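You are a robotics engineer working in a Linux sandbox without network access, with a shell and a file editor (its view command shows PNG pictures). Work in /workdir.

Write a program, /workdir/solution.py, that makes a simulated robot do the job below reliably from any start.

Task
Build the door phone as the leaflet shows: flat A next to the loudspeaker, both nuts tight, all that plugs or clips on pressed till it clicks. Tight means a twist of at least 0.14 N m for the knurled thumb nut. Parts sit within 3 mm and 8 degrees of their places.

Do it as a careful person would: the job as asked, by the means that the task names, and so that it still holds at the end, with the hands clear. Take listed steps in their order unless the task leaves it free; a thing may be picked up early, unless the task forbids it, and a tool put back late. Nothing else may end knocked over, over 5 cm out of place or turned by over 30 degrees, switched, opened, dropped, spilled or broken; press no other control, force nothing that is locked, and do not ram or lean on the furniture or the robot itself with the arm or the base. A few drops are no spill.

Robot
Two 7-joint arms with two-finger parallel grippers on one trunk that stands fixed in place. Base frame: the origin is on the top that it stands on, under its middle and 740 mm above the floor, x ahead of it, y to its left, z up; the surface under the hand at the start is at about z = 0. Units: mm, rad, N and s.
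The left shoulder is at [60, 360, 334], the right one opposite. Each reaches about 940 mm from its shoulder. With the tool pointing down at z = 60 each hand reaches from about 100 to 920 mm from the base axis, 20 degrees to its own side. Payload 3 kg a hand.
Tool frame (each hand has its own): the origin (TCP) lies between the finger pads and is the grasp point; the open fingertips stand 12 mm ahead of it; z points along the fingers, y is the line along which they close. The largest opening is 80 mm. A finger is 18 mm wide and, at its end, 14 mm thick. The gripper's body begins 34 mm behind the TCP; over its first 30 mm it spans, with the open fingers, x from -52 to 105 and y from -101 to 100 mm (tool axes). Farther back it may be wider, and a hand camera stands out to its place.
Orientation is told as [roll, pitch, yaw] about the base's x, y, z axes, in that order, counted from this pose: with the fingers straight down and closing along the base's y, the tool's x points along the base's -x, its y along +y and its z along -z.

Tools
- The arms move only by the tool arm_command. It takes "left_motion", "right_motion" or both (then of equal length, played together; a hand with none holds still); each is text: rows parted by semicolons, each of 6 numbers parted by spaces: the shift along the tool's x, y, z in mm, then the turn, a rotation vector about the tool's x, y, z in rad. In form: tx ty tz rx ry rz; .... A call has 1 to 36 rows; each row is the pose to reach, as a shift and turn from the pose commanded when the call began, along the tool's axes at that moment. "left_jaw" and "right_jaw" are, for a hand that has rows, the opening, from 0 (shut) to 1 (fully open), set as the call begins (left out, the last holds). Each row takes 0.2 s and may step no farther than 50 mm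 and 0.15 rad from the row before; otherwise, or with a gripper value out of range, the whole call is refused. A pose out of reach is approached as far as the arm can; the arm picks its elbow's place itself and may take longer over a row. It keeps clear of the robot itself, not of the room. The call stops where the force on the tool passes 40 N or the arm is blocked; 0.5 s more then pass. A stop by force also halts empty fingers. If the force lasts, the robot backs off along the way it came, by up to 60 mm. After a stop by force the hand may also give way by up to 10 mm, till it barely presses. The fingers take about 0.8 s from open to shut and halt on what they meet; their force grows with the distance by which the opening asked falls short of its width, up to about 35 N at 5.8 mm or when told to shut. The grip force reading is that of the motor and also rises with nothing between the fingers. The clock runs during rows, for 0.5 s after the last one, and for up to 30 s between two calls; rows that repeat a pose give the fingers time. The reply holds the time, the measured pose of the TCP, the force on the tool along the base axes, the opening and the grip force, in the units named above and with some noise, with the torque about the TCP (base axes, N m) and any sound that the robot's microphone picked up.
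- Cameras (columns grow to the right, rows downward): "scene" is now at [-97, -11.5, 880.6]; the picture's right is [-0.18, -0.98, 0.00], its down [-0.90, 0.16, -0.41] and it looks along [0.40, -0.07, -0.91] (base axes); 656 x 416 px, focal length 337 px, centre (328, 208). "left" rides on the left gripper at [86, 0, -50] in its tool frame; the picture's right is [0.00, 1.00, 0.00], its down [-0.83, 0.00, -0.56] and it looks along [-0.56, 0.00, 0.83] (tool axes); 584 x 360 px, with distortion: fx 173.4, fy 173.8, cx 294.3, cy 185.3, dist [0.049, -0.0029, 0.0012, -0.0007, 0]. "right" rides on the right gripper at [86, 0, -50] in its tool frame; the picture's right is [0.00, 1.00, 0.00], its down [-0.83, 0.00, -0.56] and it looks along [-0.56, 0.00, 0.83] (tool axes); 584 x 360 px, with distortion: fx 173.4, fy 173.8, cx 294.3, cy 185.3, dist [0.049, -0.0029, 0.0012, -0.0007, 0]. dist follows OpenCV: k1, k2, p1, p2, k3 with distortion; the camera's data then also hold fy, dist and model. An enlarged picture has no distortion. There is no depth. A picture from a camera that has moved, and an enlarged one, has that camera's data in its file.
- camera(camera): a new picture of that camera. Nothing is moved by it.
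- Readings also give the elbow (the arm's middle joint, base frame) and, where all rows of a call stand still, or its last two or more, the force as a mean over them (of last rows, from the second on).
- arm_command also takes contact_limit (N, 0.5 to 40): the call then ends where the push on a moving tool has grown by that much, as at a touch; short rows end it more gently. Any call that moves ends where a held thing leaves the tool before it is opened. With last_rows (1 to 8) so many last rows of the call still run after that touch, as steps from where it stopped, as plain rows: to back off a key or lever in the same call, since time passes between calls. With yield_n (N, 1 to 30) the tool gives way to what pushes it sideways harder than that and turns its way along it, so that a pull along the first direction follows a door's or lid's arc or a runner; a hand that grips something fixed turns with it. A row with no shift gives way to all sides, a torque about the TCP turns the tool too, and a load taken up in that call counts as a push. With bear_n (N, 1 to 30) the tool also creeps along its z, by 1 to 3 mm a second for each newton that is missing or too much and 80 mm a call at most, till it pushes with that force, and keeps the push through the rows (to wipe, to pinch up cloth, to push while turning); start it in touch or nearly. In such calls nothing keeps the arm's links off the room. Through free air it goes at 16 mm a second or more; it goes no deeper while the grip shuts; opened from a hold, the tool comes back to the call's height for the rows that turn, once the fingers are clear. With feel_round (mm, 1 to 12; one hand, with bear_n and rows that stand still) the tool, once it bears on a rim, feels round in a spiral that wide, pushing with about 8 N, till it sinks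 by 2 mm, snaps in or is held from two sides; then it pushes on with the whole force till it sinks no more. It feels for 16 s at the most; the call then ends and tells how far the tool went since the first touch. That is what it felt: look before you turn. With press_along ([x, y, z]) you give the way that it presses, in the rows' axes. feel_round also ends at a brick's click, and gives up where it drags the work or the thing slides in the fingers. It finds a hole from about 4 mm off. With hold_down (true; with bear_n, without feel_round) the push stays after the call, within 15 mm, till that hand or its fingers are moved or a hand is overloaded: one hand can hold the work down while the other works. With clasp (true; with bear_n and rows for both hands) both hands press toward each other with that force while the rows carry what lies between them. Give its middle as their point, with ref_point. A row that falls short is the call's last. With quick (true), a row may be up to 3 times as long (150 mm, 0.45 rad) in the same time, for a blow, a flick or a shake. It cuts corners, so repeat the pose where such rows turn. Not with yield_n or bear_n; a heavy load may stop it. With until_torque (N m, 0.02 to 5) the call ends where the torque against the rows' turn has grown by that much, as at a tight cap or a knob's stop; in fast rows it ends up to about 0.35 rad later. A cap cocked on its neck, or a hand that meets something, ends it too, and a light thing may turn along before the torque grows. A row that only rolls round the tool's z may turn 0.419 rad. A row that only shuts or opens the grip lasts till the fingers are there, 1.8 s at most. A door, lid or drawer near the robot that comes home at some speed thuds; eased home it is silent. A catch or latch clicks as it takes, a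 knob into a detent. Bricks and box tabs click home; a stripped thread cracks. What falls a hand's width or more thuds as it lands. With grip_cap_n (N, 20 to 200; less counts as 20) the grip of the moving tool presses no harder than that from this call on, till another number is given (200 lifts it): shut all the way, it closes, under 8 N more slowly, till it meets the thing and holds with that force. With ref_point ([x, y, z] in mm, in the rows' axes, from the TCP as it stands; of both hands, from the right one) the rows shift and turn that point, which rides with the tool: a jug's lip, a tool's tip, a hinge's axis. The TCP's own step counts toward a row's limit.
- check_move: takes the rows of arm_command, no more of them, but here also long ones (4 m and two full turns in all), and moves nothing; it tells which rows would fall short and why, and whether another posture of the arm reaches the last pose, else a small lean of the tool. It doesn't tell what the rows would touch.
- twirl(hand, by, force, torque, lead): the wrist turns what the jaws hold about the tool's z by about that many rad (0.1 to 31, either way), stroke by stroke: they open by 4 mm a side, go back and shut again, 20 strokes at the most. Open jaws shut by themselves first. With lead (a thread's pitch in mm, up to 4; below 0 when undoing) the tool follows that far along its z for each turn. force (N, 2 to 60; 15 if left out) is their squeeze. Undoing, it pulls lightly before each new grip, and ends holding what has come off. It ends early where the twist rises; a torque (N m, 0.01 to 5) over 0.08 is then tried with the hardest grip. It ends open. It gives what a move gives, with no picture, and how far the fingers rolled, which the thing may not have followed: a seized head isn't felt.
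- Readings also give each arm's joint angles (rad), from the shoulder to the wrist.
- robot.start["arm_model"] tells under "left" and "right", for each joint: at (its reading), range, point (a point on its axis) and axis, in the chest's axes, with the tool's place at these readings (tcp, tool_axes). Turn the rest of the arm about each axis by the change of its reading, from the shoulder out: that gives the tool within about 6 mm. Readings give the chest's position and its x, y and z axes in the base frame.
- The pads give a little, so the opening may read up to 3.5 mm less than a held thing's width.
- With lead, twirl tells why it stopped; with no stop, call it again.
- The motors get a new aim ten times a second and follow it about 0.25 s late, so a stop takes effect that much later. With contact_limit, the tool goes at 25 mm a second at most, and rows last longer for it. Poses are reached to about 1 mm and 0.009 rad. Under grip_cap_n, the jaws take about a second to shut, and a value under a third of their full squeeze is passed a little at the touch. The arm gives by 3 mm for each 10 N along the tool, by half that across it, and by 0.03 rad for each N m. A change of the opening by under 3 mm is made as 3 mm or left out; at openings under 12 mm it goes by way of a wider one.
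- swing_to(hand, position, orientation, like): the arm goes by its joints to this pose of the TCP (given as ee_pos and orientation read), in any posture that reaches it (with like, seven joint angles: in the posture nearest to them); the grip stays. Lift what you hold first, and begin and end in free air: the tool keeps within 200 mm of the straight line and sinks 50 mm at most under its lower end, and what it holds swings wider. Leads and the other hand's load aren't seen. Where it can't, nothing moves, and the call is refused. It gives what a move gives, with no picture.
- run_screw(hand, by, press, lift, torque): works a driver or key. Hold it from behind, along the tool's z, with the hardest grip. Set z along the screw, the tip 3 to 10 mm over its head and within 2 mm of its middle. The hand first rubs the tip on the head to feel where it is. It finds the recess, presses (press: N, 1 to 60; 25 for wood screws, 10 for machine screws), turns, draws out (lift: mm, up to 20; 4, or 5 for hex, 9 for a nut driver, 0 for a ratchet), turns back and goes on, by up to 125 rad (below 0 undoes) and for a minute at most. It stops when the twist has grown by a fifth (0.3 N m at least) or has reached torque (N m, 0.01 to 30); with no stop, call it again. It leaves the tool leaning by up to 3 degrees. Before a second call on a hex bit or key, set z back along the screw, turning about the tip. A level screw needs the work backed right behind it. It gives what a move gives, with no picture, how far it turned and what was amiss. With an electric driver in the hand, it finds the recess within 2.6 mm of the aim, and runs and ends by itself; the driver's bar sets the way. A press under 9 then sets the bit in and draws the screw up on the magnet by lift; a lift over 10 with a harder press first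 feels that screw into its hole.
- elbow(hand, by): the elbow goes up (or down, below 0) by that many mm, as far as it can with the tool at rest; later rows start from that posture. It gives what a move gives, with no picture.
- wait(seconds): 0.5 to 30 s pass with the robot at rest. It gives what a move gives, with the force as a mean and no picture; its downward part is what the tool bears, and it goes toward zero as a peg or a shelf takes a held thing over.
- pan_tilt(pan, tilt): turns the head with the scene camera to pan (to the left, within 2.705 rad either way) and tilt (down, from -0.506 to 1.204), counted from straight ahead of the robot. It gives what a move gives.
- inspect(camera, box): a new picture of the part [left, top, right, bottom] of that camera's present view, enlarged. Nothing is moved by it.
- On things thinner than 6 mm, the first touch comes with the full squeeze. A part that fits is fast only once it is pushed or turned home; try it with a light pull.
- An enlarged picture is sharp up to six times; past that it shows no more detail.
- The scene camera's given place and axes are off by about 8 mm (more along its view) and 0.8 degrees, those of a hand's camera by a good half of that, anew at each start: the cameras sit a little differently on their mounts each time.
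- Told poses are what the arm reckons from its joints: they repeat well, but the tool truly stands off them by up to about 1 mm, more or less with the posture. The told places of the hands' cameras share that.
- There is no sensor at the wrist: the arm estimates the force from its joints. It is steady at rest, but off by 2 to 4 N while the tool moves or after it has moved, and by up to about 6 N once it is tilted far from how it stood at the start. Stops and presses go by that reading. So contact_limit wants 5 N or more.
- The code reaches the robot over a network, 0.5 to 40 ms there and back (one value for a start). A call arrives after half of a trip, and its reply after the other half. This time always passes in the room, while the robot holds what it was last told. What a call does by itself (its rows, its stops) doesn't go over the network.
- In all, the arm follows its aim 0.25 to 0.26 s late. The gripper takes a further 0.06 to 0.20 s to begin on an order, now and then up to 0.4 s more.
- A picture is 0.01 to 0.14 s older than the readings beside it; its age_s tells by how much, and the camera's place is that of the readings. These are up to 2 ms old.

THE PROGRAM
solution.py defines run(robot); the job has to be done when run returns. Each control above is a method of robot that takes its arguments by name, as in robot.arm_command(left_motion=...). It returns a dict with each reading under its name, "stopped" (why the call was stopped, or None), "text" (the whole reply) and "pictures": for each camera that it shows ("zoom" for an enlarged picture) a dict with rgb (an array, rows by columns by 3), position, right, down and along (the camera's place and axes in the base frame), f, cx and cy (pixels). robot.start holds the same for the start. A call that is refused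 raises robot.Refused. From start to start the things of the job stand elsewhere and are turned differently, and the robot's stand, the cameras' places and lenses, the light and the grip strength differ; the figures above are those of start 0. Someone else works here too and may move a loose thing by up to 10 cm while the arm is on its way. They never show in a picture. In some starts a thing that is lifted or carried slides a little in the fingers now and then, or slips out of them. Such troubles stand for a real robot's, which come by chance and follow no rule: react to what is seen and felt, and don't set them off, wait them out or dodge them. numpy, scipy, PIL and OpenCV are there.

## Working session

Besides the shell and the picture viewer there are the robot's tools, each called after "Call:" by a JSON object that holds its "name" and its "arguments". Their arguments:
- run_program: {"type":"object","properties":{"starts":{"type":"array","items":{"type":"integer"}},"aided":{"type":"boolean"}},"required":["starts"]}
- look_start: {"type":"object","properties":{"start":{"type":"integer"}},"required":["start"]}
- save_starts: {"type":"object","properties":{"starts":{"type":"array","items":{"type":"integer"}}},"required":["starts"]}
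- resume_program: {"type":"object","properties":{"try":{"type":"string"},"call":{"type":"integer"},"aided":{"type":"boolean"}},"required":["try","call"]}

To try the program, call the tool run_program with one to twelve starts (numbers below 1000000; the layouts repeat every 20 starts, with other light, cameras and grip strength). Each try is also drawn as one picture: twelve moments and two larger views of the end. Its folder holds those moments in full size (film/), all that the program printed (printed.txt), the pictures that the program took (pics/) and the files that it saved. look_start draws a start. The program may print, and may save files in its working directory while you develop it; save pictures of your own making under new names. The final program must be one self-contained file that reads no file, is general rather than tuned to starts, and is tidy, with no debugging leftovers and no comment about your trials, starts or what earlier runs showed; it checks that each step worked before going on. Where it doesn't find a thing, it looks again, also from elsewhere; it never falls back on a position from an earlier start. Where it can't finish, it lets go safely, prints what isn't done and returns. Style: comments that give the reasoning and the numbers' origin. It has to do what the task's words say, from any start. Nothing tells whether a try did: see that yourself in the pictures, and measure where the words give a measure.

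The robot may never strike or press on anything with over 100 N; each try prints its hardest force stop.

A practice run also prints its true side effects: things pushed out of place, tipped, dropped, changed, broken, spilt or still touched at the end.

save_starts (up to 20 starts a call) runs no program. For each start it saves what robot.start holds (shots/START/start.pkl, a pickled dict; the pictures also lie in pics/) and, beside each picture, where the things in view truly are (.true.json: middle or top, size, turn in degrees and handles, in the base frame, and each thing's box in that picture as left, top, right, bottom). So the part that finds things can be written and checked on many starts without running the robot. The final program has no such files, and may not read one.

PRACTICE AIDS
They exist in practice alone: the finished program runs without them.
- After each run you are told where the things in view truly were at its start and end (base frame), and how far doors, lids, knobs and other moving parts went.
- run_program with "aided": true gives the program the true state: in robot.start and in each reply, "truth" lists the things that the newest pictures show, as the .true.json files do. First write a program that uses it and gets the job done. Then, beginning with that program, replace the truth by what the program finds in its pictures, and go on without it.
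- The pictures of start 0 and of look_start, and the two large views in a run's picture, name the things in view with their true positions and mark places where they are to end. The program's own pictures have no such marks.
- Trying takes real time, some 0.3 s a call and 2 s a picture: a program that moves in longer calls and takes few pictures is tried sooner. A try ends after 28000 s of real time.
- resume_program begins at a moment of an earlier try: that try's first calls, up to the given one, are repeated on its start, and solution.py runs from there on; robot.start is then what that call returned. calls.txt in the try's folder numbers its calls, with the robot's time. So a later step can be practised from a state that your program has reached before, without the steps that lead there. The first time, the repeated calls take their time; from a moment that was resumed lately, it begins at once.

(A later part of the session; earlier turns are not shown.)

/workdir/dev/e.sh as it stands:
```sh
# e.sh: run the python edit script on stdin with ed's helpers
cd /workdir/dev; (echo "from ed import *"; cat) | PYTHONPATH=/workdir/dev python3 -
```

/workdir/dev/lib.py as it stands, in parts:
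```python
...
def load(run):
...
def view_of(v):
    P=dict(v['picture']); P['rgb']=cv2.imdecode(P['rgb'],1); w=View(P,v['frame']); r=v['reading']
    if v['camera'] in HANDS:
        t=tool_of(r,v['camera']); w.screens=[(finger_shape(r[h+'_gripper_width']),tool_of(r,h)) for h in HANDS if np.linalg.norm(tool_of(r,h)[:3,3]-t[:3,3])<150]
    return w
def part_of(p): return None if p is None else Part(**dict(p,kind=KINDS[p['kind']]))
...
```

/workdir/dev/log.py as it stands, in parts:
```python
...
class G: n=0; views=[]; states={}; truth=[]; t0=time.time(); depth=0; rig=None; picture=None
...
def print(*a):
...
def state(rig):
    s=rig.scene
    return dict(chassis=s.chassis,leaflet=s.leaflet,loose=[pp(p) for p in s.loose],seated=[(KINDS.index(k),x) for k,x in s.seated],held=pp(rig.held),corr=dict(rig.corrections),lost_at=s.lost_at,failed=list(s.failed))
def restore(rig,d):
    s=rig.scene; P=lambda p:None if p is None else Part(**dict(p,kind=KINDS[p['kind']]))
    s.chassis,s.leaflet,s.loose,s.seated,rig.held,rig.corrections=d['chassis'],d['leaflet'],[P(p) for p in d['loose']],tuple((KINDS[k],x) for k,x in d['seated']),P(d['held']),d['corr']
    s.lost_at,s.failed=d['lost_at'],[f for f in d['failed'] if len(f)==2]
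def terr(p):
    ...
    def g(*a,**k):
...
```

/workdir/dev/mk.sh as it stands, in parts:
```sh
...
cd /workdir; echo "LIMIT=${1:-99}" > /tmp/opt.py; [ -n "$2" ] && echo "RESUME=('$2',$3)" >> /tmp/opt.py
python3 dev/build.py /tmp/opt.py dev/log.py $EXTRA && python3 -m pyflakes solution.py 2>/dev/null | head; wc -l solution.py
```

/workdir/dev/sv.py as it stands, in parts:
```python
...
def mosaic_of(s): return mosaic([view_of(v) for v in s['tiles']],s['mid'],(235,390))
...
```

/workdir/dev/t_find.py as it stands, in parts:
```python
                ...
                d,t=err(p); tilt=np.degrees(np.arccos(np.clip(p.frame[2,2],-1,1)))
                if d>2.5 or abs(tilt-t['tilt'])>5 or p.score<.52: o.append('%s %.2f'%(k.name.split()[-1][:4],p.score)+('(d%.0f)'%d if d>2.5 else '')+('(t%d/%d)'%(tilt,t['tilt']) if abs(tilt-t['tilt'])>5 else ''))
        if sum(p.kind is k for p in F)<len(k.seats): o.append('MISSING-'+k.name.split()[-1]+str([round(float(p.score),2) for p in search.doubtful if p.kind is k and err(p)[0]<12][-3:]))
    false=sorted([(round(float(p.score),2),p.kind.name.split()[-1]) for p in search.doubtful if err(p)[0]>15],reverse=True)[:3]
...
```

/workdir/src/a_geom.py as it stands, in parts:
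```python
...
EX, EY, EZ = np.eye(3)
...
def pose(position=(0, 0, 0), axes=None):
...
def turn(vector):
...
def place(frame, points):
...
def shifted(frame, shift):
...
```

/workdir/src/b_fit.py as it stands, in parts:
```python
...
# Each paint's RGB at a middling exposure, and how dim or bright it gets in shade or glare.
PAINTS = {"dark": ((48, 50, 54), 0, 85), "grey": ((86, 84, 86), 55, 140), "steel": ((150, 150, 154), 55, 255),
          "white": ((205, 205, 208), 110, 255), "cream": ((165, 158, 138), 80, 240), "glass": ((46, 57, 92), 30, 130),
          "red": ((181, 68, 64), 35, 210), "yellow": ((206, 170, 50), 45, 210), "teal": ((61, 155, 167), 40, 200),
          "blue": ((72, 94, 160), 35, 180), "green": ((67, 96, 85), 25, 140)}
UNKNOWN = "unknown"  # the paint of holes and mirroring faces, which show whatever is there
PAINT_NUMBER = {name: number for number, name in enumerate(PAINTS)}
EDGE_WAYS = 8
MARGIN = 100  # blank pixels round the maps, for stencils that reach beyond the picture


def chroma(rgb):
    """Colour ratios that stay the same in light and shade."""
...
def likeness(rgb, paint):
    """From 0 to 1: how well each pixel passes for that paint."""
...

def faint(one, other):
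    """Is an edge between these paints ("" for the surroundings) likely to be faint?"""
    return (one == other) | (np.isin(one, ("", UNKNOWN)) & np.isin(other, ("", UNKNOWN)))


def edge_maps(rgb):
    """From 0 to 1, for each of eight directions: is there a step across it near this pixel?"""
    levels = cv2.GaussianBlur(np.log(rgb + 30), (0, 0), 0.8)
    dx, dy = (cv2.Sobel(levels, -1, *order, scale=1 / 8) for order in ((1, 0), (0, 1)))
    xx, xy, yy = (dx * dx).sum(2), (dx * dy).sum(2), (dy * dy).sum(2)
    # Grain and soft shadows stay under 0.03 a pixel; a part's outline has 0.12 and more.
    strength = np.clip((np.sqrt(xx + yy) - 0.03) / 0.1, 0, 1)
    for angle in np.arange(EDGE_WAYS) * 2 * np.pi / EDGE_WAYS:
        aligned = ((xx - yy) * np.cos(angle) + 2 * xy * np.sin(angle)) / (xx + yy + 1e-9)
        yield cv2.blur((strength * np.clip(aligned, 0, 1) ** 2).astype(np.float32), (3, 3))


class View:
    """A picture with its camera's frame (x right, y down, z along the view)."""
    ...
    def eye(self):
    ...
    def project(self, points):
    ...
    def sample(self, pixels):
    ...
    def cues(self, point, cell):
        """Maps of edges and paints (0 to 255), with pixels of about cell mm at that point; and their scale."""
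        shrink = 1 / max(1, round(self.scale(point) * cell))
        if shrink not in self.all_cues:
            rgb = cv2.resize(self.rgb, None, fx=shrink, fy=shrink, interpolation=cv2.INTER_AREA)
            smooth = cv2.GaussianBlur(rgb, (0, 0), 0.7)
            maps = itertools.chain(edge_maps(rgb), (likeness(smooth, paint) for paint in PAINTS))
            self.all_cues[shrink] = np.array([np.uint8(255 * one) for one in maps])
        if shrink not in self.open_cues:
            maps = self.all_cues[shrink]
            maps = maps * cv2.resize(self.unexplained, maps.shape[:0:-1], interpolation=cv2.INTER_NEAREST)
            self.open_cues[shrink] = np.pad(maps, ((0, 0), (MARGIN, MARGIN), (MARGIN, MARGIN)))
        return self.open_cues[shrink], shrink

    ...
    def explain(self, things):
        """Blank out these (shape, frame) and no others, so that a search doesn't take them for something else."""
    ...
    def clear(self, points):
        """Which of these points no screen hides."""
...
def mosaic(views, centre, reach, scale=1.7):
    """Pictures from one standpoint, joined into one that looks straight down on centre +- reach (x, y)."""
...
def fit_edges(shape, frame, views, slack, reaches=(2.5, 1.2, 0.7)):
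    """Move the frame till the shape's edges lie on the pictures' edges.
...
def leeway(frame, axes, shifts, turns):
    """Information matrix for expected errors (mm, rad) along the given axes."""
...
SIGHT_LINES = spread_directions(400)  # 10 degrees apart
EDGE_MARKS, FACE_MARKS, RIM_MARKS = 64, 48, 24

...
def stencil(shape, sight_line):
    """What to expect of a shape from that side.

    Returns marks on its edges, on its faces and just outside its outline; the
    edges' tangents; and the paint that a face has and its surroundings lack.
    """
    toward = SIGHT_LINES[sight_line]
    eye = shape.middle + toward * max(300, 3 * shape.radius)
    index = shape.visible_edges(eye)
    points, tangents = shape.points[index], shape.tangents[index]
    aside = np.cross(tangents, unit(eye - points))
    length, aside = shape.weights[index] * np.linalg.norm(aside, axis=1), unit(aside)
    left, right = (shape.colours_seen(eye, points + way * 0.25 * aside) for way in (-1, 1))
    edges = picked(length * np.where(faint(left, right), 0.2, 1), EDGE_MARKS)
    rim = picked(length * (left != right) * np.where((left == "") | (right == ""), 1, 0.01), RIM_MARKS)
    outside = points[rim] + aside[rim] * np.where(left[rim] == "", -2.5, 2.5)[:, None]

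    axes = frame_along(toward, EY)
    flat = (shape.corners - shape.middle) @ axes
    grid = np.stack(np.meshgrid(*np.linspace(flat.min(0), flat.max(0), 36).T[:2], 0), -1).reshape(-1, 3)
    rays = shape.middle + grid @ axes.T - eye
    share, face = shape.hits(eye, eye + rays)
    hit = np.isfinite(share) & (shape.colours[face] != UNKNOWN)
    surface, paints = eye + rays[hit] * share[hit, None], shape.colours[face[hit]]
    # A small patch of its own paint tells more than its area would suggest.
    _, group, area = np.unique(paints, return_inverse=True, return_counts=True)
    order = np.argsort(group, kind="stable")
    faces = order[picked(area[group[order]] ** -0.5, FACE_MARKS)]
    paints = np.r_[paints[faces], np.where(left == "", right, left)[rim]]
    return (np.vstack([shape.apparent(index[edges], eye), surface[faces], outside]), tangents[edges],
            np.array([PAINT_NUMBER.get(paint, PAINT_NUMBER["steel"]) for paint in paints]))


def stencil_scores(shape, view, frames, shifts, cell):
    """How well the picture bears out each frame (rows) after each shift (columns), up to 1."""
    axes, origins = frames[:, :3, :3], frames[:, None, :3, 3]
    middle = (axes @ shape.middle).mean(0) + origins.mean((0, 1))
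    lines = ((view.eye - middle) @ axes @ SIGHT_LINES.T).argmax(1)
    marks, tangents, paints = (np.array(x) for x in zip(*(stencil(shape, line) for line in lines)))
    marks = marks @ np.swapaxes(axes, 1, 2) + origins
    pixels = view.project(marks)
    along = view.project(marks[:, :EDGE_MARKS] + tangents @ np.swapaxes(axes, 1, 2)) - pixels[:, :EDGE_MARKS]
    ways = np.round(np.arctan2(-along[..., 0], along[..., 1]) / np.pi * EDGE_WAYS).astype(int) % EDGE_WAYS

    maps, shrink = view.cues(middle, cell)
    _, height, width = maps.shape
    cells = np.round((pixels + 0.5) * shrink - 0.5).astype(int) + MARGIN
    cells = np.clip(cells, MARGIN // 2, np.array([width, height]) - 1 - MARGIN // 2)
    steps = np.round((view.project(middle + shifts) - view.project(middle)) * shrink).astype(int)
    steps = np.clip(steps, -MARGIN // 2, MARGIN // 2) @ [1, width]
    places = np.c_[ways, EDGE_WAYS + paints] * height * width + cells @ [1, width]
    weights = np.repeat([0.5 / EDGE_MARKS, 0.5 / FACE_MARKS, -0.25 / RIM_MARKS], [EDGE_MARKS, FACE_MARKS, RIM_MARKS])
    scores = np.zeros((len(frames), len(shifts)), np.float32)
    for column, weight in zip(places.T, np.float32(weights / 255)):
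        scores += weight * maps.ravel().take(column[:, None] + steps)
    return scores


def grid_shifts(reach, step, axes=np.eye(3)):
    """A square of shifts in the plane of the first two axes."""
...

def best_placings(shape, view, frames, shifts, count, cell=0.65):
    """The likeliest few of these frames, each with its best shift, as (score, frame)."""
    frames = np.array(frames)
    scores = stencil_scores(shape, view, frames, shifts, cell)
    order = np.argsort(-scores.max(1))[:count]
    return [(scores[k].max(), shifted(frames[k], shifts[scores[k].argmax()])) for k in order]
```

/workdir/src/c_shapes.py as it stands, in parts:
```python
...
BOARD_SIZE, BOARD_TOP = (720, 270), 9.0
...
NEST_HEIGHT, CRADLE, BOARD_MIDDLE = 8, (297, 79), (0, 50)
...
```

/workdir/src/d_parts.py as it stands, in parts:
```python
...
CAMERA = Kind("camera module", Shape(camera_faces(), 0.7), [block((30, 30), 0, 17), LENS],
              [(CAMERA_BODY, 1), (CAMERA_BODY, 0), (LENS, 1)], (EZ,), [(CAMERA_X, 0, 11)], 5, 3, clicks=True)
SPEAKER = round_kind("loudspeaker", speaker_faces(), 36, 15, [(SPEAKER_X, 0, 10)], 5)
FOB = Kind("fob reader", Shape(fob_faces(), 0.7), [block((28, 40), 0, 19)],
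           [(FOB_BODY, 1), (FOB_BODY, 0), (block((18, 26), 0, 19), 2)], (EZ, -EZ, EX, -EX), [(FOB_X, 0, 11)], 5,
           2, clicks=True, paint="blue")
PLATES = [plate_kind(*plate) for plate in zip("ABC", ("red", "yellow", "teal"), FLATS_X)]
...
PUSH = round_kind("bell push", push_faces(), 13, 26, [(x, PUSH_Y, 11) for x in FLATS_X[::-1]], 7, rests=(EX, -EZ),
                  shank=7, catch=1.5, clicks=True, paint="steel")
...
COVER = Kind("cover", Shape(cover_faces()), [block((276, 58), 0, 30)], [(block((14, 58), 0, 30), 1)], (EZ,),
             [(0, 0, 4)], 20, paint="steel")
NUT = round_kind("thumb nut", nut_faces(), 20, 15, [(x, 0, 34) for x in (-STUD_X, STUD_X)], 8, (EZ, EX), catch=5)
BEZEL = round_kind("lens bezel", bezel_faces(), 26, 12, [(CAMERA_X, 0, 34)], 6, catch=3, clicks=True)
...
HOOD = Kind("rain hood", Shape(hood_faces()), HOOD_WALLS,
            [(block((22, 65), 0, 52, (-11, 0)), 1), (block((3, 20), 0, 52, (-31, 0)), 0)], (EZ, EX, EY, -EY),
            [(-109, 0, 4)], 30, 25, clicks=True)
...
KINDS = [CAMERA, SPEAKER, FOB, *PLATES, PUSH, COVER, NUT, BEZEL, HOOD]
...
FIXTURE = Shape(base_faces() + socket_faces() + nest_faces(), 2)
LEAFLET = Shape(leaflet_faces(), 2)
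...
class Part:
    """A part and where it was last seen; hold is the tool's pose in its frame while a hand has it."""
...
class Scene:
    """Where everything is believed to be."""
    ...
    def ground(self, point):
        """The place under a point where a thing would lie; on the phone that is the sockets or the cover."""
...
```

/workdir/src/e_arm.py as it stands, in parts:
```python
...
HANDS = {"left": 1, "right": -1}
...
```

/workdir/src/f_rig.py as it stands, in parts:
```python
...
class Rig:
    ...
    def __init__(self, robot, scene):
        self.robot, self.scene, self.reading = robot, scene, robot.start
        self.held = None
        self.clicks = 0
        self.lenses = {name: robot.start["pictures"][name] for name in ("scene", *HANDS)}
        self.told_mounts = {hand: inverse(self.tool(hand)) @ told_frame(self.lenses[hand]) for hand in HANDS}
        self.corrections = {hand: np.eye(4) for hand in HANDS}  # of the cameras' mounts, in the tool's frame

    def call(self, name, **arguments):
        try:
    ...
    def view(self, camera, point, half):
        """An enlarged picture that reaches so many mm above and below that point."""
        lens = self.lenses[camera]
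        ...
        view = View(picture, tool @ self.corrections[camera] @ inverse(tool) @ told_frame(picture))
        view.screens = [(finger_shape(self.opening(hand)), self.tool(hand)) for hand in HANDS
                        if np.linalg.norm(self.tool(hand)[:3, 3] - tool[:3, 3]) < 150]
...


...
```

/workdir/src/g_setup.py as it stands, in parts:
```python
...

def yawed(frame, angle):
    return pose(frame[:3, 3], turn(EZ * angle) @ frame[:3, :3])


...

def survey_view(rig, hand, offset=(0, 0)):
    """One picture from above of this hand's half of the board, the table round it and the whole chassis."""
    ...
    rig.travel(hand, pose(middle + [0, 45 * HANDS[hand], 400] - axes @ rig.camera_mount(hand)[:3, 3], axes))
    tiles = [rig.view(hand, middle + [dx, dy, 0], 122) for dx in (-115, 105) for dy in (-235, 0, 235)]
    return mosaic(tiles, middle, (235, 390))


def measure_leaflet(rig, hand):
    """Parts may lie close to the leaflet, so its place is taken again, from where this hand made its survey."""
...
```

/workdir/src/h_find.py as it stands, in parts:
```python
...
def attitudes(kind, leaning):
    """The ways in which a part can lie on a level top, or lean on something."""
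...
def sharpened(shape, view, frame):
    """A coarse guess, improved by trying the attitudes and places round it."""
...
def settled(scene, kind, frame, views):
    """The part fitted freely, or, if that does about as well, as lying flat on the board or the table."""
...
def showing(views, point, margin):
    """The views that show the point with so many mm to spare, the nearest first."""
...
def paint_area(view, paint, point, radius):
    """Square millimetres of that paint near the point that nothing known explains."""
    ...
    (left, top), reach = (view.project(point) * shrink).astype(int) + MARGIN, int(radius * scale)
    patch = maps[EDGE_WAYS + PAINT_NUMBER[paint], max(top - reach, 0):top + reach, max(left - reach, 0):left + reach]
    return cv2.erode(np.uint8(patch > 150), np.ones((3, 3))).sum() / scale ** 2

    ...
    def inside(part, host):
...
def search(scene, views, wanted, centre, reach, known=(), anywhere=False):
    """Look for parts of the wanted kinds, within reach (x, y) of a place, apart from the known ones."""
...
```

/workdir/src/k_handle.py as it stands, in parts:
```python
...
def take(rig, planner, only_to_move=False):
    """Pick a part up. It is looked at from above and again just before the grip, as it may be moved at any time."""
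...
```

```bash
cd /workdir && bash dev/e.sh <<'EOF'
sub('src/g_setup.py',
('''    tiles = [rig.view(hand, middle + [dx, dy, 0], 122) for dx in (-115, 105) for dy in (-235, 0, 235)]
    return mosaic(tiles, middle, (235, 390))
''','''    tiles = [rig.view(hand, middle + [dx, dy, 0], 122) for dx in (-115, 105) for dy in (-235, 0, 235)]
    view = mosaic(tiles, middle, (235, 390))
    rig.gains[hand] = rig.gains[hand] * balance(view, rig.scene.chassis)
    return view
'''),
('''def survey_view(''','''def balance(view, chassis):
    """Each camera has its own exposure and cast: bring the board to its usual green, and return the gains for that."""
    shifts = grid_shifts(BOARD_SIZE[0] / 2, 10)
    pixels = view.project(place(chassis, shifts[np.abs(shifts[:, 1]) < BOARD_SIZE[1] / 2] + [*BOARD_MIDDLE, 0]))
    gains = np.float32(PAINTS["green"][0]) / np.median(view.sample(pixels[None, view.inside(pixels)])[0], 0)
    view.rgb = np.float32(view.rgb * gains)
    return gains


def survey_view('''))
sub('src/f_rig.py',
('''  # of the cameras' mounts, in the tool's frame
''','''  # of the cameras' mounts, in the tool's frame
        self.gains = {hand: np.ones(3, np.float32) for hand in HANDS}  # of the cameras' red, green and blue
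'''),
('''        view.screens = [(finger_shape''','''        view.rgb *= self.gains[camera]
        view.screens = [(finger_shape'''))
sub('dev/log.py',("corr=dict(rig.corrections),","corr=dict(rig.corrections),gains=dict(rig.gains),"),
("    s.lost_at,s.failed=","    rig.gains=d.get('gains') or {h:np.ones(3,np.float32) for h in HANDS}\n    s.lost_at,s.failed="))
sub('dev/lib.py',("    if v['camera'] in HANDS:\n","    if v['camera'] in HANDS:\n        w.rgb*=v['state'].get('gains',{}).get(v['camera'],v.get('gain',1))\n"))
EOF
cd dev && cat > bn.py <<'EOF'
from sv import *
def truth_name(k): return {'name plate A':'red','name plate B':'yellow','name plate C':'teal'}.get(k.name,k.name)
def bench(name):
    if name.startswith('o'):
        B=pickle.load(open(f'/workdir/dev/set{name[1:]}.pkl','rb')); V=[View(*v) for v in B['views']]
    else:
        B=pickle.load(open(f'/workdir/dev/bench/{name}.pkl','rb')); V=[mosaic_of(s) for s in B['S']]
    sc=Scene(); sc.chassis,sc.leaflet=B['chassis'],B['leaflet']
    for v in V: balance(v,sc.chassis)
    return sc,V,B['truth']
def err(T,kind,middle):
    t=min([t for t in T if truth_name(kind) in t['name']],key=lambda t:np.linalg.norm(middle-t['centre'])); return np.linalg.norm(middle-t['centre']),t
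NAMES=sorted(f.split('/')[-1][:-4] for f in glob.glob('/workdir/dev/bench/*.pkl'))+['o3','o10','o12','o13','o16','o17','o21','o23','o28','o32','o37']
EOF
cat > t_b.py <<'EOF'
# t_b.py NAMES|even|odd : run the finder, print what is amiss, keep all hypotheses
import bn,resource
from bn import *
import lib
names=NAMES[0::2] if sys.argv[1]=='even' else NAMES[1::2] if sys.argv[1]=='odd' else sys.argv[1:]
_s=lib.sightings_of; H=[]
def so(*a):
    r=_s(*a); H.extend(r); return r
lib.sightings_of=so
for name in names:
    sc,V,T=bench(name); t0=time.time(); H.clear()
    F=lib.search(sc,V,[k for k in KINDS for _ in k.seats],place(sc.chassis,[0,23,0]),(200,540)); o=[]
    for k in KINDS:
        for p in F:
            if p.kind is k:
                d,t=err(T,k,p.middle); tilt=np.degrees(np.arccos(np.clip(p.frame[2,2],-1,1)))
                if d>4 or abs(tilt-t['tilt'])>8 or p.score<.52: o.append('%s %.2f'%(k.name.split()[-1][:4],p.score)+('(d%.0f)'%d if d>4 else '')+('(t%d/%d)'%(tilt,t['tilt']) if abs(tilt-t['tilt'])>8 else ''))
        if sum(p.kind is k for p in F)<len(k.seats): o.append('MISSING-'+k.name.split()[-1])
    false=sorted([(round(float(p.score),2),p.kind.name.split()[-1][:4]) for p in H if err(T,p.kind,p.middle)[0]>15],reverse=True)[:2]
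    print(name,'%.0fs'%(time.time()-t0),' '.join(o),'| false',*['%s %.2f'%(n,s) for s,n in false],flush=True)
    pickle.dump([(KINDS.index(p.kind),p.frame,p.score,any(p is q for q in F)) for p in H],open(f'/workdir/dev/bench/{name}.hyp','wb'))
print('MB',resource.getrusage(0).ru_maxrss//1024)
EOF
cat > both.sh <<'EOF'
cd /workdir/dev; export OPENBLAS_NUM_THREADS=1
python3 ${1:-t_b.py} even > /tmp/even.txt 2>&1 & python3 ${1:-t_b.py} odd > /tmp/odd.txt 2>&1; wait; cat /tmp/even.txt /tmp/odd.txt
EOF
bash both.sh
```

```text
Still running in the background as job /tmp/bash_jobs.1000/b8d26dcedb50 (pid 8626).
```

```bash
cat /tmp/bash_jobs.1000/b8d26dcedb50/stdout /tmp/bash_jobs.1000/b8d26dcedb50/stderr
```

```text
0 41s loud 0.79(t9/0) push 0.51 hood 0.50 | false cove 0.55 cove 0.54
2 57s push 0.51 | false cove 0.53 cove 0.49
44 54s MISSING-module push 0.52 push 0.49 push 0.47 MISSING-hood | false cove 0.55 cove 0.52
49 51s MISSING-module push 0.52 push 0.51 push 0.51 MISSING-hood | false cove 0.56 cove 0.52
50 54s modu 0.53(d8) push 0.48 MISSING-push | false cove 0.54 cove 0.53
52 47s MISSING-module push 0.51 beze 0.71(d4) MISSING-hood | false cove 0.56 cove 0.50
54 47s loud 0.79(t8/0) push 0.51 push 0.49 MISSING-hood | false cove 0.56 cove 0.54
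56 49s push 0.52 push 0.51 MISSING-hood | false B 0.55 B 0.55
58 52s modu 0.48 push 0.51 push 0.47 hood 0.46 | false cove 0.54 cove 0.54
66 54s MISSING-module push 0.49 hood 0.47 | false cove 0.55 cove 0.52
7 48s push 0.51 push 0.48 hood 0.45(d6)(t9/0) | false cove 0.56 cove 0.53
o3 47s  | false cove 0.50 cove 0.49
o12 57s MISSING-module push 0.49 push 0.48 beze 0.70(d5) hood 0.47 | false cove 0.51 cove 0.51
o16 28s push 0.52 MISSING-hood | false cove 0.52 cove 0.46
o21 24s  | false cove 0.56 cove 0.55
o28 41s push 0.48 MISSING-hood | false cove 0.56 cove 0.54
o37 27s push 0.49 | false cove 0.55 cove 0.53
MB 421
1 41s loud 0.78(t8/0) push 0.51 hood 0.50(d6) | false cove 0.56 cove 0.54
43 38s read 0.57(d6) push 0.47 hood 0.49 | false cove 0.55 cove 0.53
46 57s modu 0.51(d7) loud 0.78(t10/0) push 0.50 push 0.49 hood 0.51 | false cove 0.56 cove 0.55
5 39s loud 0.79(t8/0) push 0.52 hood 0.49 | false cove 0.55 cove 0.55
51 42s MISSING-module push 0.49 push 0.46 MISSING-push MISSING-hood | false cove 0.53 cove 0.51
53 49s MISSING-module push 0.52 hood 0.44 | false cove 0.56 cove 0.54
55 45s loud 0.78(t8/0) push 0.51(t89/81) push 0.51 hood 0.51 | false cove 0.56 cove 0.52
57 21s push 0.51 push 0.48 | false cove 0.54 cove 0.52
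59 40s push 0.48 MISSING-hood | false cove 0.55 cove 0.50
69 50s MISSING-module push 0.51 push 0.48 push 0.43 MISSING-hood | false cove 0.54 cove 0.50
8 50s loud 0.78(t8/0) B 0.58(d9)(t20/90) push 0.51 push 0.49 hood 0.45 | false cove 0.54 cove 0.53
o10 57s MISSING-module push 0.50 MISSING-push cove 0.52 | false cove 0.50 cove 0.50
o13 56s MISSING-module push 0.51 hood 0.47 | false cove 0.46 cove 0.44
o17 49s push 0.50 push 0.49 | false cove 0.46 cove 0.46
o23 32s read 0.59(d6) push 0.51 | false cove 0.55 cove 0.54
o32 48s MISSING-module push 0.50 push 0.44 beze 0.69(d5) hood 0.50 | false cove 0.54 cove 0.53
MB 424
```

```bash
cd /workdir/dev && cat > t4.py <<'EOF'
from bn import *
for name,kind in [a.split(':') for a in sys.argv[1:]]:
    kind=globals()[kind]; sc,V,T=bench(name)
    H=[h for h in pickle.load(open(f'bench/{name}.hyp','rb')) if KINDS[h[0]] is kind]
    print(name,kind.name,[(round(float(err(T,kind,place(h[1],kind.shape.middle))[0])),round(float(h[2]),2)) for h in H])
    t=[t for t in T if truth_name(kind) in t['name']][0]
    v=showing(V,np.array(t['centre'],float),5)[0]
    if t['tilt']<3:
        f=shifted(pose(axes=turn(EZ*np.radians(t['yaw']))),t['centre']-turn(EZ*np.radians(t['yaw']))@kind.shape.middle)
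        for ex in ([],[(FIXTURE,sc.chassis)]):
            v.explain(ex); p=settled(sc,kind,f,[v]); fit=fit_edges(kind.shape,p.frame,[v],leeway(f,np.eye(3),[1]*3,[.01]*3),(0.7,))
            print('  truth: score %.2f found %.2f len %d stencil %.2f area %d'%(p.score,fit.found,fit.length,stencil_scores(kind.shape,v,p.frame[None],grid_shifts(1,.5),.65).max(),paint_area(v,kind.paint,p.middle,25)))
EOF
OPENBLAS_NUM_THREADS=1 python3 t4.py 44:CAMERA 44:HOOD 49:HOOD 51:CAMERA o12:CAMERA o16:HOOD 52:CAMERA; ls ../snaps; diff ../snaps/$(ls ../snaps | head -1)/h_find.py ../src/h_find.py | head -60
```

```text
44 camera module [(684, 0.24), (317, 0.27), (328, 0.29), (366, 0.26), (318, 0.28), (401, 0.28), (398, 0.28), (405, 0.28), (409, 0.27), (330, 0.21)]
  truth: score 0.40 found 0.60 len 277 stencil 0.26 area 86
  truth: score 0.39 found 0.60 len 277 stencil 0.24 area 7
44 rain hood [(1, 0.41), (251, 0.19), (279, 0.21), (324, 0.21), (210, 0.2), (399, 0.22), (355, 0.23), (320, 0.26), (254, 0.21)]
  truth: score 0.41 found 0.49 len 459 stencil 0.40 area 9
  truth: score 0.41 found 0.49 len 459 stencil 0.40 area 9
49 rain hood [(115, 0.29), (2, 0.3), (1, 0.33), (312, 0.24), (107, 0.19), (403, 0.24), (344, 0.16), (351, 0.22), (111, 0.28), (114, 0.21)]
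  truth: score 0.33 found 0.38 len 454 stencil 0.30 area 22
  truth: score 0.33 found 0.38 len 454 stencil 0.30 area 22
51 camera module [(375, 0.25), (308, 0.23), (330, 0.31), (372, 0.32), (369, 0.3), (361, 0.28), (366, 0.3), (361, 0.35), (368, 0.33), (329, 0.31)]
  truth: score 0.43 found 0.71 len 265 stencil 0.23 area 62
  truth: score 0.43 found 0.71 len 265 stencil 0.24 area 0
o12 camera module [(8, 0.28), (334, 0.26), (304, 0.25), (317, 0.35), (282, 0.29), (322, 0.31), (329, 0.32), (333, 0.3), (331, 0.28), (295, 0.18)]
o16 rain hood [(1, 0.39), (151, 0.22), (297, 0.26), (341, 0.27), (367, 0.19), (331, 0.24), (388, 0.26), (135, 0.33), (147, 0.21), (133, 0.26)]
  truth: score 0.39 found 0.60 len 439 stencil 0.27 area 0
  truth: score 0.39 found 0.60 len 439 stencil 0.27 area 0
52 camera module [(520, 0.21), (6, 0.22), (334, 0.26), (284, 0.23), (286, 0.28), (330, 0.28), (305, 0.33), (321, 0.31), (301, 0.32), (339, 0.28), (329, 0.29), (330, 0.28)]
01_2031_before_mosaic
01_2105_finder
01_2141_planner_ok
01_2209_pre_round
01_2304_first_full
02_0258_four_ok
02_0325_fallbacks
21a22,23
>         # The cover is too broad to end up on edge.
>         ups = ups[(ups[:, 2] > 0.93) | (kind is not COVER)]
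23c25
<     turns = 24 if leaning else max(36, int(kind.shape.radius * 1.2))
---
>     turns = 24 if leaning and kind is not COVER else max(36, int(kind.shape.radius * 1.2))
31,32c33,43
< def lowest(kind, frame):
<     return place(frame, kind.shape.corners)[:, 2].min()
---
> def turned_about(frame, point, vector):
>     return pose(point + turn(vector) @ (frame[:3, 3] - point), turn(vector) @ frame[:3, :3])
> 
> 
> def sharpened(shape, view, frame):
>     """A coarse guess, improved by trying the attitudes and places round it."""
>     for angle in (0.14, 0.07):
>         vectors = np.array(list(itertools.product((0, -1, 1), repeat=3))) * min(angle, 3 / shape.radius)
>         frames = [turned_about(frame, place(frame, shape.middle), vector) for vector in vectors]
>         frame = best_placings(shape, view, frames, grid_shifts(2.1, 0.7), 1)[0][1]
>     return frame
37,39c48,72
<     frame, found, _ = fit_edges(kind.shape, frame, views, slack, (2.0, 1.2, 0.7))
<     painted = stencil_scores(kind.shape, views[0], frame[None], grid_shifts(1, 0.5), 0.65).max()
<     return Part(kind, frame, (found + painted) / 2, views)
---
>     fit = fit_edges(kind.shape, frame, views, slack, (2.0, 1.2, 0.7))
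>     # A side that shows few edges fits almost anything, so few edges count for less.
>     doubt = 3 * kind.shape.radius
>     edges = (fit.found * fit.length + 0.3 * doubt) / (fit.length + doubt)
>     painted = stencil_scores(kind.shape, views[0], fit.frame[None], grid_shifts(1, 0.5), 0.65).max()
>     return Part(kind, fit.frame, (edges + painted) / 2)
> 
> 
> def lowered(kind, frame, view, level):
>     """The frame slid along the line of sight, so that its picture stays the same, till it touches that level."""
>     sight = place(frame, kind.shape.middle) - view.eye
>     return shifted(frame, sight * (level - place(frame, kind.shape.corners)[:, 2].min()) / sight[2])
> 
> 
> def rests_of(kind):
>     """The part's ways of lying, each as (its rank, the direction that is up in it)."""
>     rests = list(enumerate(kind.rests))
>     return rests + [(number, -rest) for number, rest in rests if kind.symmetry == 2 and not rest[2]]
> 
> 
> def nearest_rest(kind, frame):
>     rests = rests_of(kind)
>     if kind.symmetry == 0:
>         rests = [(number, rest if rest[2] else unit(frame[2, :3] * [1, 1, 0])) for number, rest in rests]
>     return max(rests, key=lambda rest: rest[1] @ frame[2, :3])
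44,60c77,92
<     free = judged(kind, frame, views, leeway(frame, np.eye(3), [4, 4, 4], [0.15] * 3))
<     axes, options = free.frame[:3, :3], []
<     rests = [*kind.rests] + [rest * [-1, -1, 1] for rest in kind.rests if kind.symmetry == 2]
<     if kind.symmetry == 0:
<         rests = [rest if rest[2] else unit(axes[2] * [1, 1, 0]) for rest in rests]
<     up = max(rests, key=lambda rest: rest @ axes[2])
<     if angle_between(up, axes[2]) < 0.3:
```

```bash
cd /workdir && bash dev/e.sh <<'EOF'
sub('src/g_setup.py',('np.float32(PAINTS["green"][0]) /','np.float32(BOARD_GREEN) /'),('def yawed(frame','BOARD_GREEN = 69, 93, 86  # RGB under the light for which PAINTS holds\n\n\ndef yawed(frame'))
EOF
cd dev && cat > t5.py <<'EOF'
from bn import *
import collections
C=collections.defaultdict(list)
for name in NAMES:
    sc,V,T=bench(name)
    H=sorted(pickle.load(open(f'bench/{name}.hyp','rb')),key=lambda h:-h[2]); seen=set()
    for k,f,s,_ in H:
        kind=KINDS[k]; m=place(f,kind.shape.middle); d,t=err(T,kind,m)
        if d>3 or id(t) in seen: continue
        seen.add(id(t)); v=showing(V,m,-20)[0]
        line=((v.eye-m)@f[:3,:3]@SIGHT_LINES.T).argmax(); marks,_,paints=stencil(kind.shape,line)
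        rgb=cv2.remap(cv2.GaussianBlur(v.rgb,(0,0),.7),*np.float32(v.project(place(f,marks[EDGE_MARKS:]))).T[:,None],cv2.INTER_LINEAR)[0]
        for p in set(paints[:FACE_MARKS]): C[kind.name.split()[-1][:6],list(PAINTS)[p]].append(rgb[:FACE_MARKS][paints[:FACE_MARKS]==p])
for key in sorted(C):
    X=np.concatenate(C[key]); a,b=chroma(X); L=X.mean(1); q=lambda x:'%.2f %.2f %.2f'%tuple(np.percentile(x,[15,50,85]))
    print('%-7s%-7s'%key,'n%d'%len(C[key]),'a',q(a),'b',q(b),'L',np.percentile(L,[10,50,90]).round(),'want %.2f %.2f'%chroma(PAINTS[key[1]][0]),'like %.2f'%likeness(X,key[1]).mean())
EOF
OPENBLAS_NUM_THREADS=1 python3 t5.py
```

```text
A      red     n33 a 0.35 0.69 0.89 b -0.09 -0.05 0.00 L [ 53.  92. 148.] want 0.86 -0.05 like 0.89
B      yellow  n33 a 0.12 0.16 0.18 b -1.01 -0.88 -0.59 L [ 73. 123. 145.] want 0.18 -1.05 like 0.94
C      teal    n33 a -0.83 -0.67 -0.33 b 0.04 0.06 0.07 L [ 65. 110. 160.] want -0.81 0.07 like 0.91
bezel  dark    n31 a -0.05 -0.01 0.01 b 0.02 0.05 0.12 L [30. 47. 63.] want -0.03 0.06 like 0.85
bezel  glass   n30 a -0.20 -0.17 -0.13 b 0.35 0.41 0.44 L [46. 55. 65.] want -0.17 0.40 like 0.99
cover  grey    n33 a -0.01 0.03 0.04 b 0.01 0.03 0.05 L [ 27.  36. 128.] want 0.02 0.02 like 0.32
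cover  steel   n33 a -0.03 -0.00 0.02 b 0.02 0.04 0.05 L [104. 173. 223.] want 0.00 0.02 like 0.94
hood   dark    n31 a -0.17 -0.12 -0.05 b -0.01 0.04 0.07 L [26. 42. 65.] want -0.03 0.06 like 0.67
loudsp dark    n27 a -0.00 0.02 0.04 b -0.01 0.01 0.03 L [50. 54. 66.] want -0.03 0.06 like 0.88
loudsp grey    n27 a -0.01 0.01 0.03 b -0.01 0.01 0.02 L [71. 82. 90.] want 0.02 0.02 like 0.99
loudsp steel   n33 a -0.08 -0.02 0.03 b 0.00 0.02 0.04 L [ 54. 106. 147.] want 0.00 0.02 like 0.85
module dark    n20 a -0.17 -0.07 -0.02 b -0.07 0.01 0.09 L [19. 51. 88.] want -0.03 0.06 like 0.64
module glass   n20 a -0.17 -0.13 -0.06 b 0.20 0.32 0.39 L [ 55.  61. 163.] want -0.17 0.40 like 0.88
module green   n20 a -0.44 -0.29 -0.17 b -0.23 -0.15 -0.07 L [39. 67. 96.] want -0.30 -0.10 like 0.85
module white   n20 a -0.05 -0.02 -0.00 b -0.01 0.02 0.03 L [155. 178. 207.] want 0.00 0.01 like 0.93
nut    dark    n66 a -0.16 -0.03 -0.01 b 0.01 0.08 0.10 L [30. 39. 52.] want -0.03 0.06 like 0.80
push   dark    n98 a -0.15 -0.02 0.01 b -0.01 0.04 0.06 L [27. 41. 64.] want -0.03 0.06 like 0.79
push   steel   n98 a -0.09 -0.01 0.01 b -0.01 0.03 0.05 L [ 64. 110. 192.] want 0.00 0.02 like 0.84
reader blue    n30 a -0.36 -0.21 -0.07 b 0.29 0.44 0.54 L [ 60. 104. 127.] want -0.23 0.47 like 0.83
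reader dark    n3 a -0.18 -0.06 -0.02 b 0.12 0.16 0.40 L [23. 33. 54.] want -0.03 0.06 like 0.46
reader white   n30 a -0.06 -0.04 -0.01 b 0.02 0.07 0.13 L [180. 205. 222.] want 0.00 0.01 like 0.75
```

```bash
cd /workdir && grep -n '"green"' src/*.py | cut -c1-140; bash dev/e.sh <<'EOF'
sub('src/g_setup.py',('BOARD_GREEN = 69, 93, 86  # RGB under the light for which PAINTS holds\n\n\n',''))
sub('src/b_fit.py',
('''PAINTS = {"dark": ((48, 50, 54), 0, 85),''','''PAINTS = {"dark": ((46, 51, 54), 0, 85),'''),
('''"green": ((67, 96, 85), 25, 140)}
''','''"green": ((50, 82, 63), 25, 140)}
BOARD_GREEN = 69, 93, 86
'''),
('''def faint(one, other):''','''def off_board(rgb):
    """From 0 to 1: how far each pixel's colour is from the board's, which keeps to within 0.05 in light and shade."""
    (a, b), (want_a, want_b) = chroma(rgb), chroma(BOARD_GREEN)
    return 1 - np.exp(-0.5 * ((a - want_a) ** 2 + (b - want_b) ** 2) / 0.06 ** 2)


def faint(one, other):'''),
('''    """From 0 to 1, for each of eight directions: is there a step across it near this pixel?"""''',
'''    """From 0 to 1, for each of eight directions and last for any: is there a step across it near this pixel?"""'''),
('''        yield cv2.blur((strength * np.clip(aligned, 0, 1) ** 2).astype(np.float32), (3, 3))
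''','''        yield cv2.blur((strength * np.clip(aligned, 0, 1) ** 2).astype(np.float32), (3, 3))
    yield cv2.dilate(strength.astype(np.float32), np.ones((3, 3)))
'''),
('''PAINT_NUMBER = {name: number for number, name in enumerate(PAINTS)}
EDGE_WAYS = 8
''','''EDGE_WAYS = 8
PAINT_MAP = {name: EDGE_WAYS + 1 + number for number, name in enumerate(PAINTS)}  # the maps of edges come first
'''),
('''            maps = itertools.chain(edge_maps(rgb), (likeness(smooth, paint) for paint in PAINTS))
''','''            foreign = off_board(smooth)
            maps = itertools.chain(edge_maps(rgb), (foreign * likeness(smooth, paint) for paint in PAINTS))
'''),
('''EDGE_MARKS, FACE_MARKS, RIM_MARKS = 64, 48, 24''','''EDGE_MARKS, FACE_MARKS, RIM_MARKS = 64, 48, 24'''),
('''    Returns marks on its edges, on its faces and just outside its outline; the
    edges' tangents; and the paint that a face has and its surroundings lack.
''','''    Returns marks on its edges, on its faces, just outside its outline and farther out; the edges' tangents;
    and for the other marks the map to read: the paint that a face has and its surroundings lack, or any edge.
'''),
('''    outside = points[rim] + aside[rim] * np.where(left[rim] == "", -2.5, 2.5)[:, None]
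''','''    outside = [points[rim] + aside[rim] * np.where(left[rim] == "", -gap, gap)[:, None] for gap in (2.5, 6)]
'''),
('''surface[faces], outside]), tangents[edges],
            np.array([PAINT_NUMBER.get(paint, PAINT_NUMBER["steel"]) for paint in paints]))''',
'''surface[faces], *outside]), tangents[edges],
            np.array([PAINT_MAP.get(paint, PAINT_MAP["steel"]) for paint in paints] + [EDGE_WAYS] * RIM_MARKS))'''),
('''def stencil_scores(shape, view, frames, shifts, cell):
    """How well the picture bears out each frame (rows) after each shift (columns), up to 1."""''',
'''def stencil_scores(shape, view, frames, shifts, cell, alone=0.0):
    """How well the picture bears out each frame (rows) after each shift (columns), up to about 1.

    alone is the weight of plain surroundings: a chance match lies among more edges than it accounts for.
    """'''),
('''    places = np.c_[ways, EDGE_WAYS + paints] * height * width + cells @ [1, width]
    weights = np.repeat([0.5 / EDGE_MARKS, 0.5 / FACE_MARKS, -0.25 / RIM_MARKS], [EDGE_MARKS, FACE_MARKS, RIM_MARKS])
    scores = np.zeros((len(frames), len(shifts)), np.float32)
    for column, weight in zip(places.T, np.float32(weights / 255)):
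        scores += weight * maps.ravel().take(column[:, None] + steps)
    return scores
''','''    places = (np.c_[ways, paints] * height * width + cells @ [1, width]).T
    scores = np.full((len(frames), len(shifts)), alone / 4, np.float32)
    groups = np.split(places, np.cumsum([EDGE_MARKS, FACE_MARKS, RIM_MARKS]))
    for group, weight in zip(groups, (0.5, 0.5, -0.25, -alone)):
        total = np.zeros(scores.shape, np.uint16)
        for column in group if weight else ():
            total += maps.ravel().take(column[:, None] + steps)
        scores += total * np.float32(weight / 255 / len(group))
    return scores
'''),
('''def best_placings(shape, view, frames, shifts, count, cell=0.65):''','''def best_placings(shape, view, frames, shifts, count, cell=0.65, alone=0.0):'''),
('''    scores = stencil_scores(shape, view, frames, shifts, cell)
''','''    scores = stencil_scores(shape, view, frames, shifts, cell, alone)
'''))
sub('src/h_find.py',("maps[EDGE_WAYS + PAINT_NUMBER[paint], ","maps[PAINT_MAP[paint], "))
EOF
cd dev && cat > t6.py <<'EOF'
# features of true and false hypotheses
from bn import *
names=NAMES[0::2] if sys.argv[1]=='even' else NAMES[1::2]
def feats(kind,f,v):
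    shape=kind.shape; m=place(f,shape.middle); fit=fit_edges(shape,f,[v],leeway(f,np.eye(3),[.1]*3,[.001]*3),(0.7,))
    line=((v.eye-m)@f[:3,:3]@SIGHT_LINES.T).argmax(); marks,tang,paints=stencil(shape,line); maps,sh=v.cues(m,.65)
    P=place(f,marks); px=v.project(P); al=v.project(P[:64]+tang@f[:3,:3].T)-px[:64]; ways=np.round(np.arctan2(-al[:,0],al[:,1])/np.pi*8).astype(int)%8
    c=np.clip(np.round((px+.5)*sh-.5).astype(int)+MARGIN,0,np.array(maps.shape[:0:-1])-1); x=maps[np.r_[ways,paints],c[:,1],c[:,0]]/255
    doubt=3*shape.radius
    return [(fit.found*fit.length+.3*doubt)/(fit.length+doubt)]+[g.mean() for g in np.split(x,[64,112,136])]
R=[]
for name in names:
    sc,V,T=bench(name); H=pickle.load(open(f'bench/{name}.hyp','rb')); true=[]
    for kind in KINDS:
        for t in [t for t in T if truth_name(kind) in t['name']]:
            c=np.array(t['centre'],float); C=[Part(kind,h[1],h[2]) for h in H if KINDS[h[0]] is kind and np.linalg.norm(place(h[1],kind.shape.middle)-c)<4]
            if not C:
                v=showing(V,c,-20)[0]; v.explain([]); A=attitudes(kind,t['tilt']>3 and kind is not PUSH)
                for s,f in best_placings(kind.shape,v,A+pose(sc.ground(c))-np.eye(4),grid_shifts(8,1.5),6):
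                    p=settled(sc,kind,sharpened(kind.shape,v,f),[v])
                    if np.linalg.norm(p.middle-c)<8: C.append(p)
            if C: true.append(max(C,key=lambda p:p.score))
            else: print('no true',name,kind.name)
    base=[(LEAFLET,sc.leaflet)]
    for kind in (CAMERA,SPEAKER,HOOD,NUT,BEZEL,PUSH):
        order=(*PLATES,FOB,SPEAKER,CAMERA,COVER,BEZEL,HOOD,NUT,PUSH)
        for v in V: v.explain(base+v.screens+[(FIXTURE,sc.chassis)]*(kind is not CAMERA)+[(p.kind.shape,p.frame) for p in true if order.index(p.kind)<order.index(kind)])
        for lab,f in [(1,p.frame) for p in true if p.kind is kind]+[(0,h[1]) for h in H if KINDS[h[0]] is kind and err(T,kind,place(h[1],kind.shape.middle))[0]>15]:
            m=place(f,kind.shape.middle); S=showing(V,m,-20)
            if S: R.append((name,kind.name,lab,m,feats(kind,f,S[0])))
pickle.dump(R,open(f'/tmp/feat_{sys.argv[1]}.pkl','wb'))
EOF
bash both.sh t6.py; cat > t7.py <<'EOF'
import pickle,numpy as np
np.set_printoptions(precision=2,suppress=True,linewidth=170)
R=pickle.load(open('/tmp/feat_even.pkl','rb'))+pickle.load(open('/tmp/feat_odd.pkl','rb'))
for k in sorted({r[1] for r in R}):
    X=[np.array([r[4] for r in R if r[1]==k and r[2]==l]) for l in (1,0)]
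    print(k,len(X[0]),len(X[1]),'T',X[0].mean(0),'min',X[0].min(0),'Bmax %.2f'%X[0][:,4].max(),'F',X[1].mean(0) if len(X[1]) else '')
    for al in (0,.3,.6,1):
        w=np.array([.5,.25,.25,-.125,-al/2]); s=[x@w+al/8 for x in X if len(x)]
        print('   ',al,np.sort(s[0])[:4],np.sort(s[-1])[::-1][:4])
EOF
python3 t7.py
```

```text
src/a_geom.py:122:FILLETS = {"green": 1.0, "blue": 1.5, "red": 1.2, "yellow": 1.2, "teal": 1.2}
src/b_fit.py:12:          "blue": ((72, 94, 160), 35, 180), "green": ((67, 96, 85), 25, 140)}
src/c_shapes.py:44:    return (solid(rect, (20, 20), 0, 5, "dark") + solid(rect, (30, 30), 5, 17, "green")
bell push 99 403 T [0.53 0.45 0.81 0.19 0.16] min [0.35 0.26 0.51 0.   0.01] Bmax 0.38 F [0.31 0.18 0.76 0.32 0.16]
    0 [0.39 0.42 0.44 0.45] [0.47 0.47 0.47 0.47]
    0.3 [0.41 0.44 0.46 0.47] [0.49 0.49 0.48 0.48]
    0.6 [0.43 0.46 0.46 0.48] [0.51 0.5  0.5  0.5 ]
    1 [0.44 0.46 0.48 0.48] [0.55 0.54 0.53 0.53]
camera module 33 270 T [0.66 0.59 0.76 0.16 0.15] min [0.26 0.27 0.58 0.08 0.01] Bmax 0.32 F [0.26 0.29 0.34 0.15 0.24]
    0 [0.32 0.4  0.56 0.58] [0.44 0.44 0.42 0.42]
    0.3 [0.31 0.4  0.57 0.61] [0.46 0.45 0.43 0.43]
    0.6 [0.31 0.4  0.57 0.61] [0.47 0.47 0.44 0.43]
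    1 [0.31 0.4  0.59 0.59] [0.49 0.48 0.46 0.45]
lens bezel 33 153 T [0.65 0.63 0.84 0.17 0.1 ] min [0.51 0.43 0.52 0.   0.06] Bmax 0.17 F [0.28 0.23 0.58 0.15 0.09]
    0 [0.53 0.54 0.57 0.59] [0.59 0.59 0.54 0.54]
    0.3 [0.55 0.55 0.59 0.62] [0.62 0.57 0.57 0.56]
    0.6 [0.56 0.56 0.6  0.64] [0.65 0.6  0.59 0.54]
    1 [0.57 0.58 0.63 0.68] [0.69 0.63 0.63 0.59]
loudspeaker 33 197 T [0.78 0.83 0.83 0.   0.07] min [0.7  0.74 0.77 0.   0.02] Bmax 0.15 F [0.23 0.17 0.89 0.58 0.29]
    0 [0.74 0.75 0.75 0.76] [0.38 0.37 0.37 0.37]
    0.3 [0.77 0.77 0.78 0.78] [0.36 0.35 0.35 0.35]
    0.6 [0.79 0.79 0.8  0.81] [0.36 0.36 0.36 0.36]
    1 [0.81 0.81 0.84 0.84] [0.4  0.4  0.39 0.38]
rain hood 33 258 T [0.51 0.42 0.79 0.12 0.07] min [0.23 0.16 0.53 0.01 0.  ] Bmax 0.19 F [0.27 0.17 0.5  0.12 0.1 ]
    0 [0.32 0.35 0.38 0.4 ] [0.53 0.46 0.44 0.44]
    0.3 [0.36 0.39 0.42 0.43] [0.57 0.48 0.46 0.46]
    0.6 [0.39 0.42 0.45 0.46] [0.6  0.5  0.48 0.47]
    1 [0.43 0.47 0.49 0.49] [0.64 0.53 0.52 0.51]
thumb nut 66 139 T [0.67 0.64 0.73 0.02 0.06] min [0.54 0.46 0.6  0.   0.02] Bmax 0.13 F [0.29 0.17 0.61 0.26 0.13]
    0 [0.57 0.59 0.6  0.61] [0.45 0.45 0.4  0.4 ]
    0.3 [0.6  0.62 0.63 0.63] [0.47 0.47 0.42 0.42]
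    0.6 [0.63 0.64 0.66 0.66] [0.5  0.5  0.45 0.45]
    1 [0.67 0.68 0.69 0.69] [0.53 0.53 0.5  0.5 ]
```

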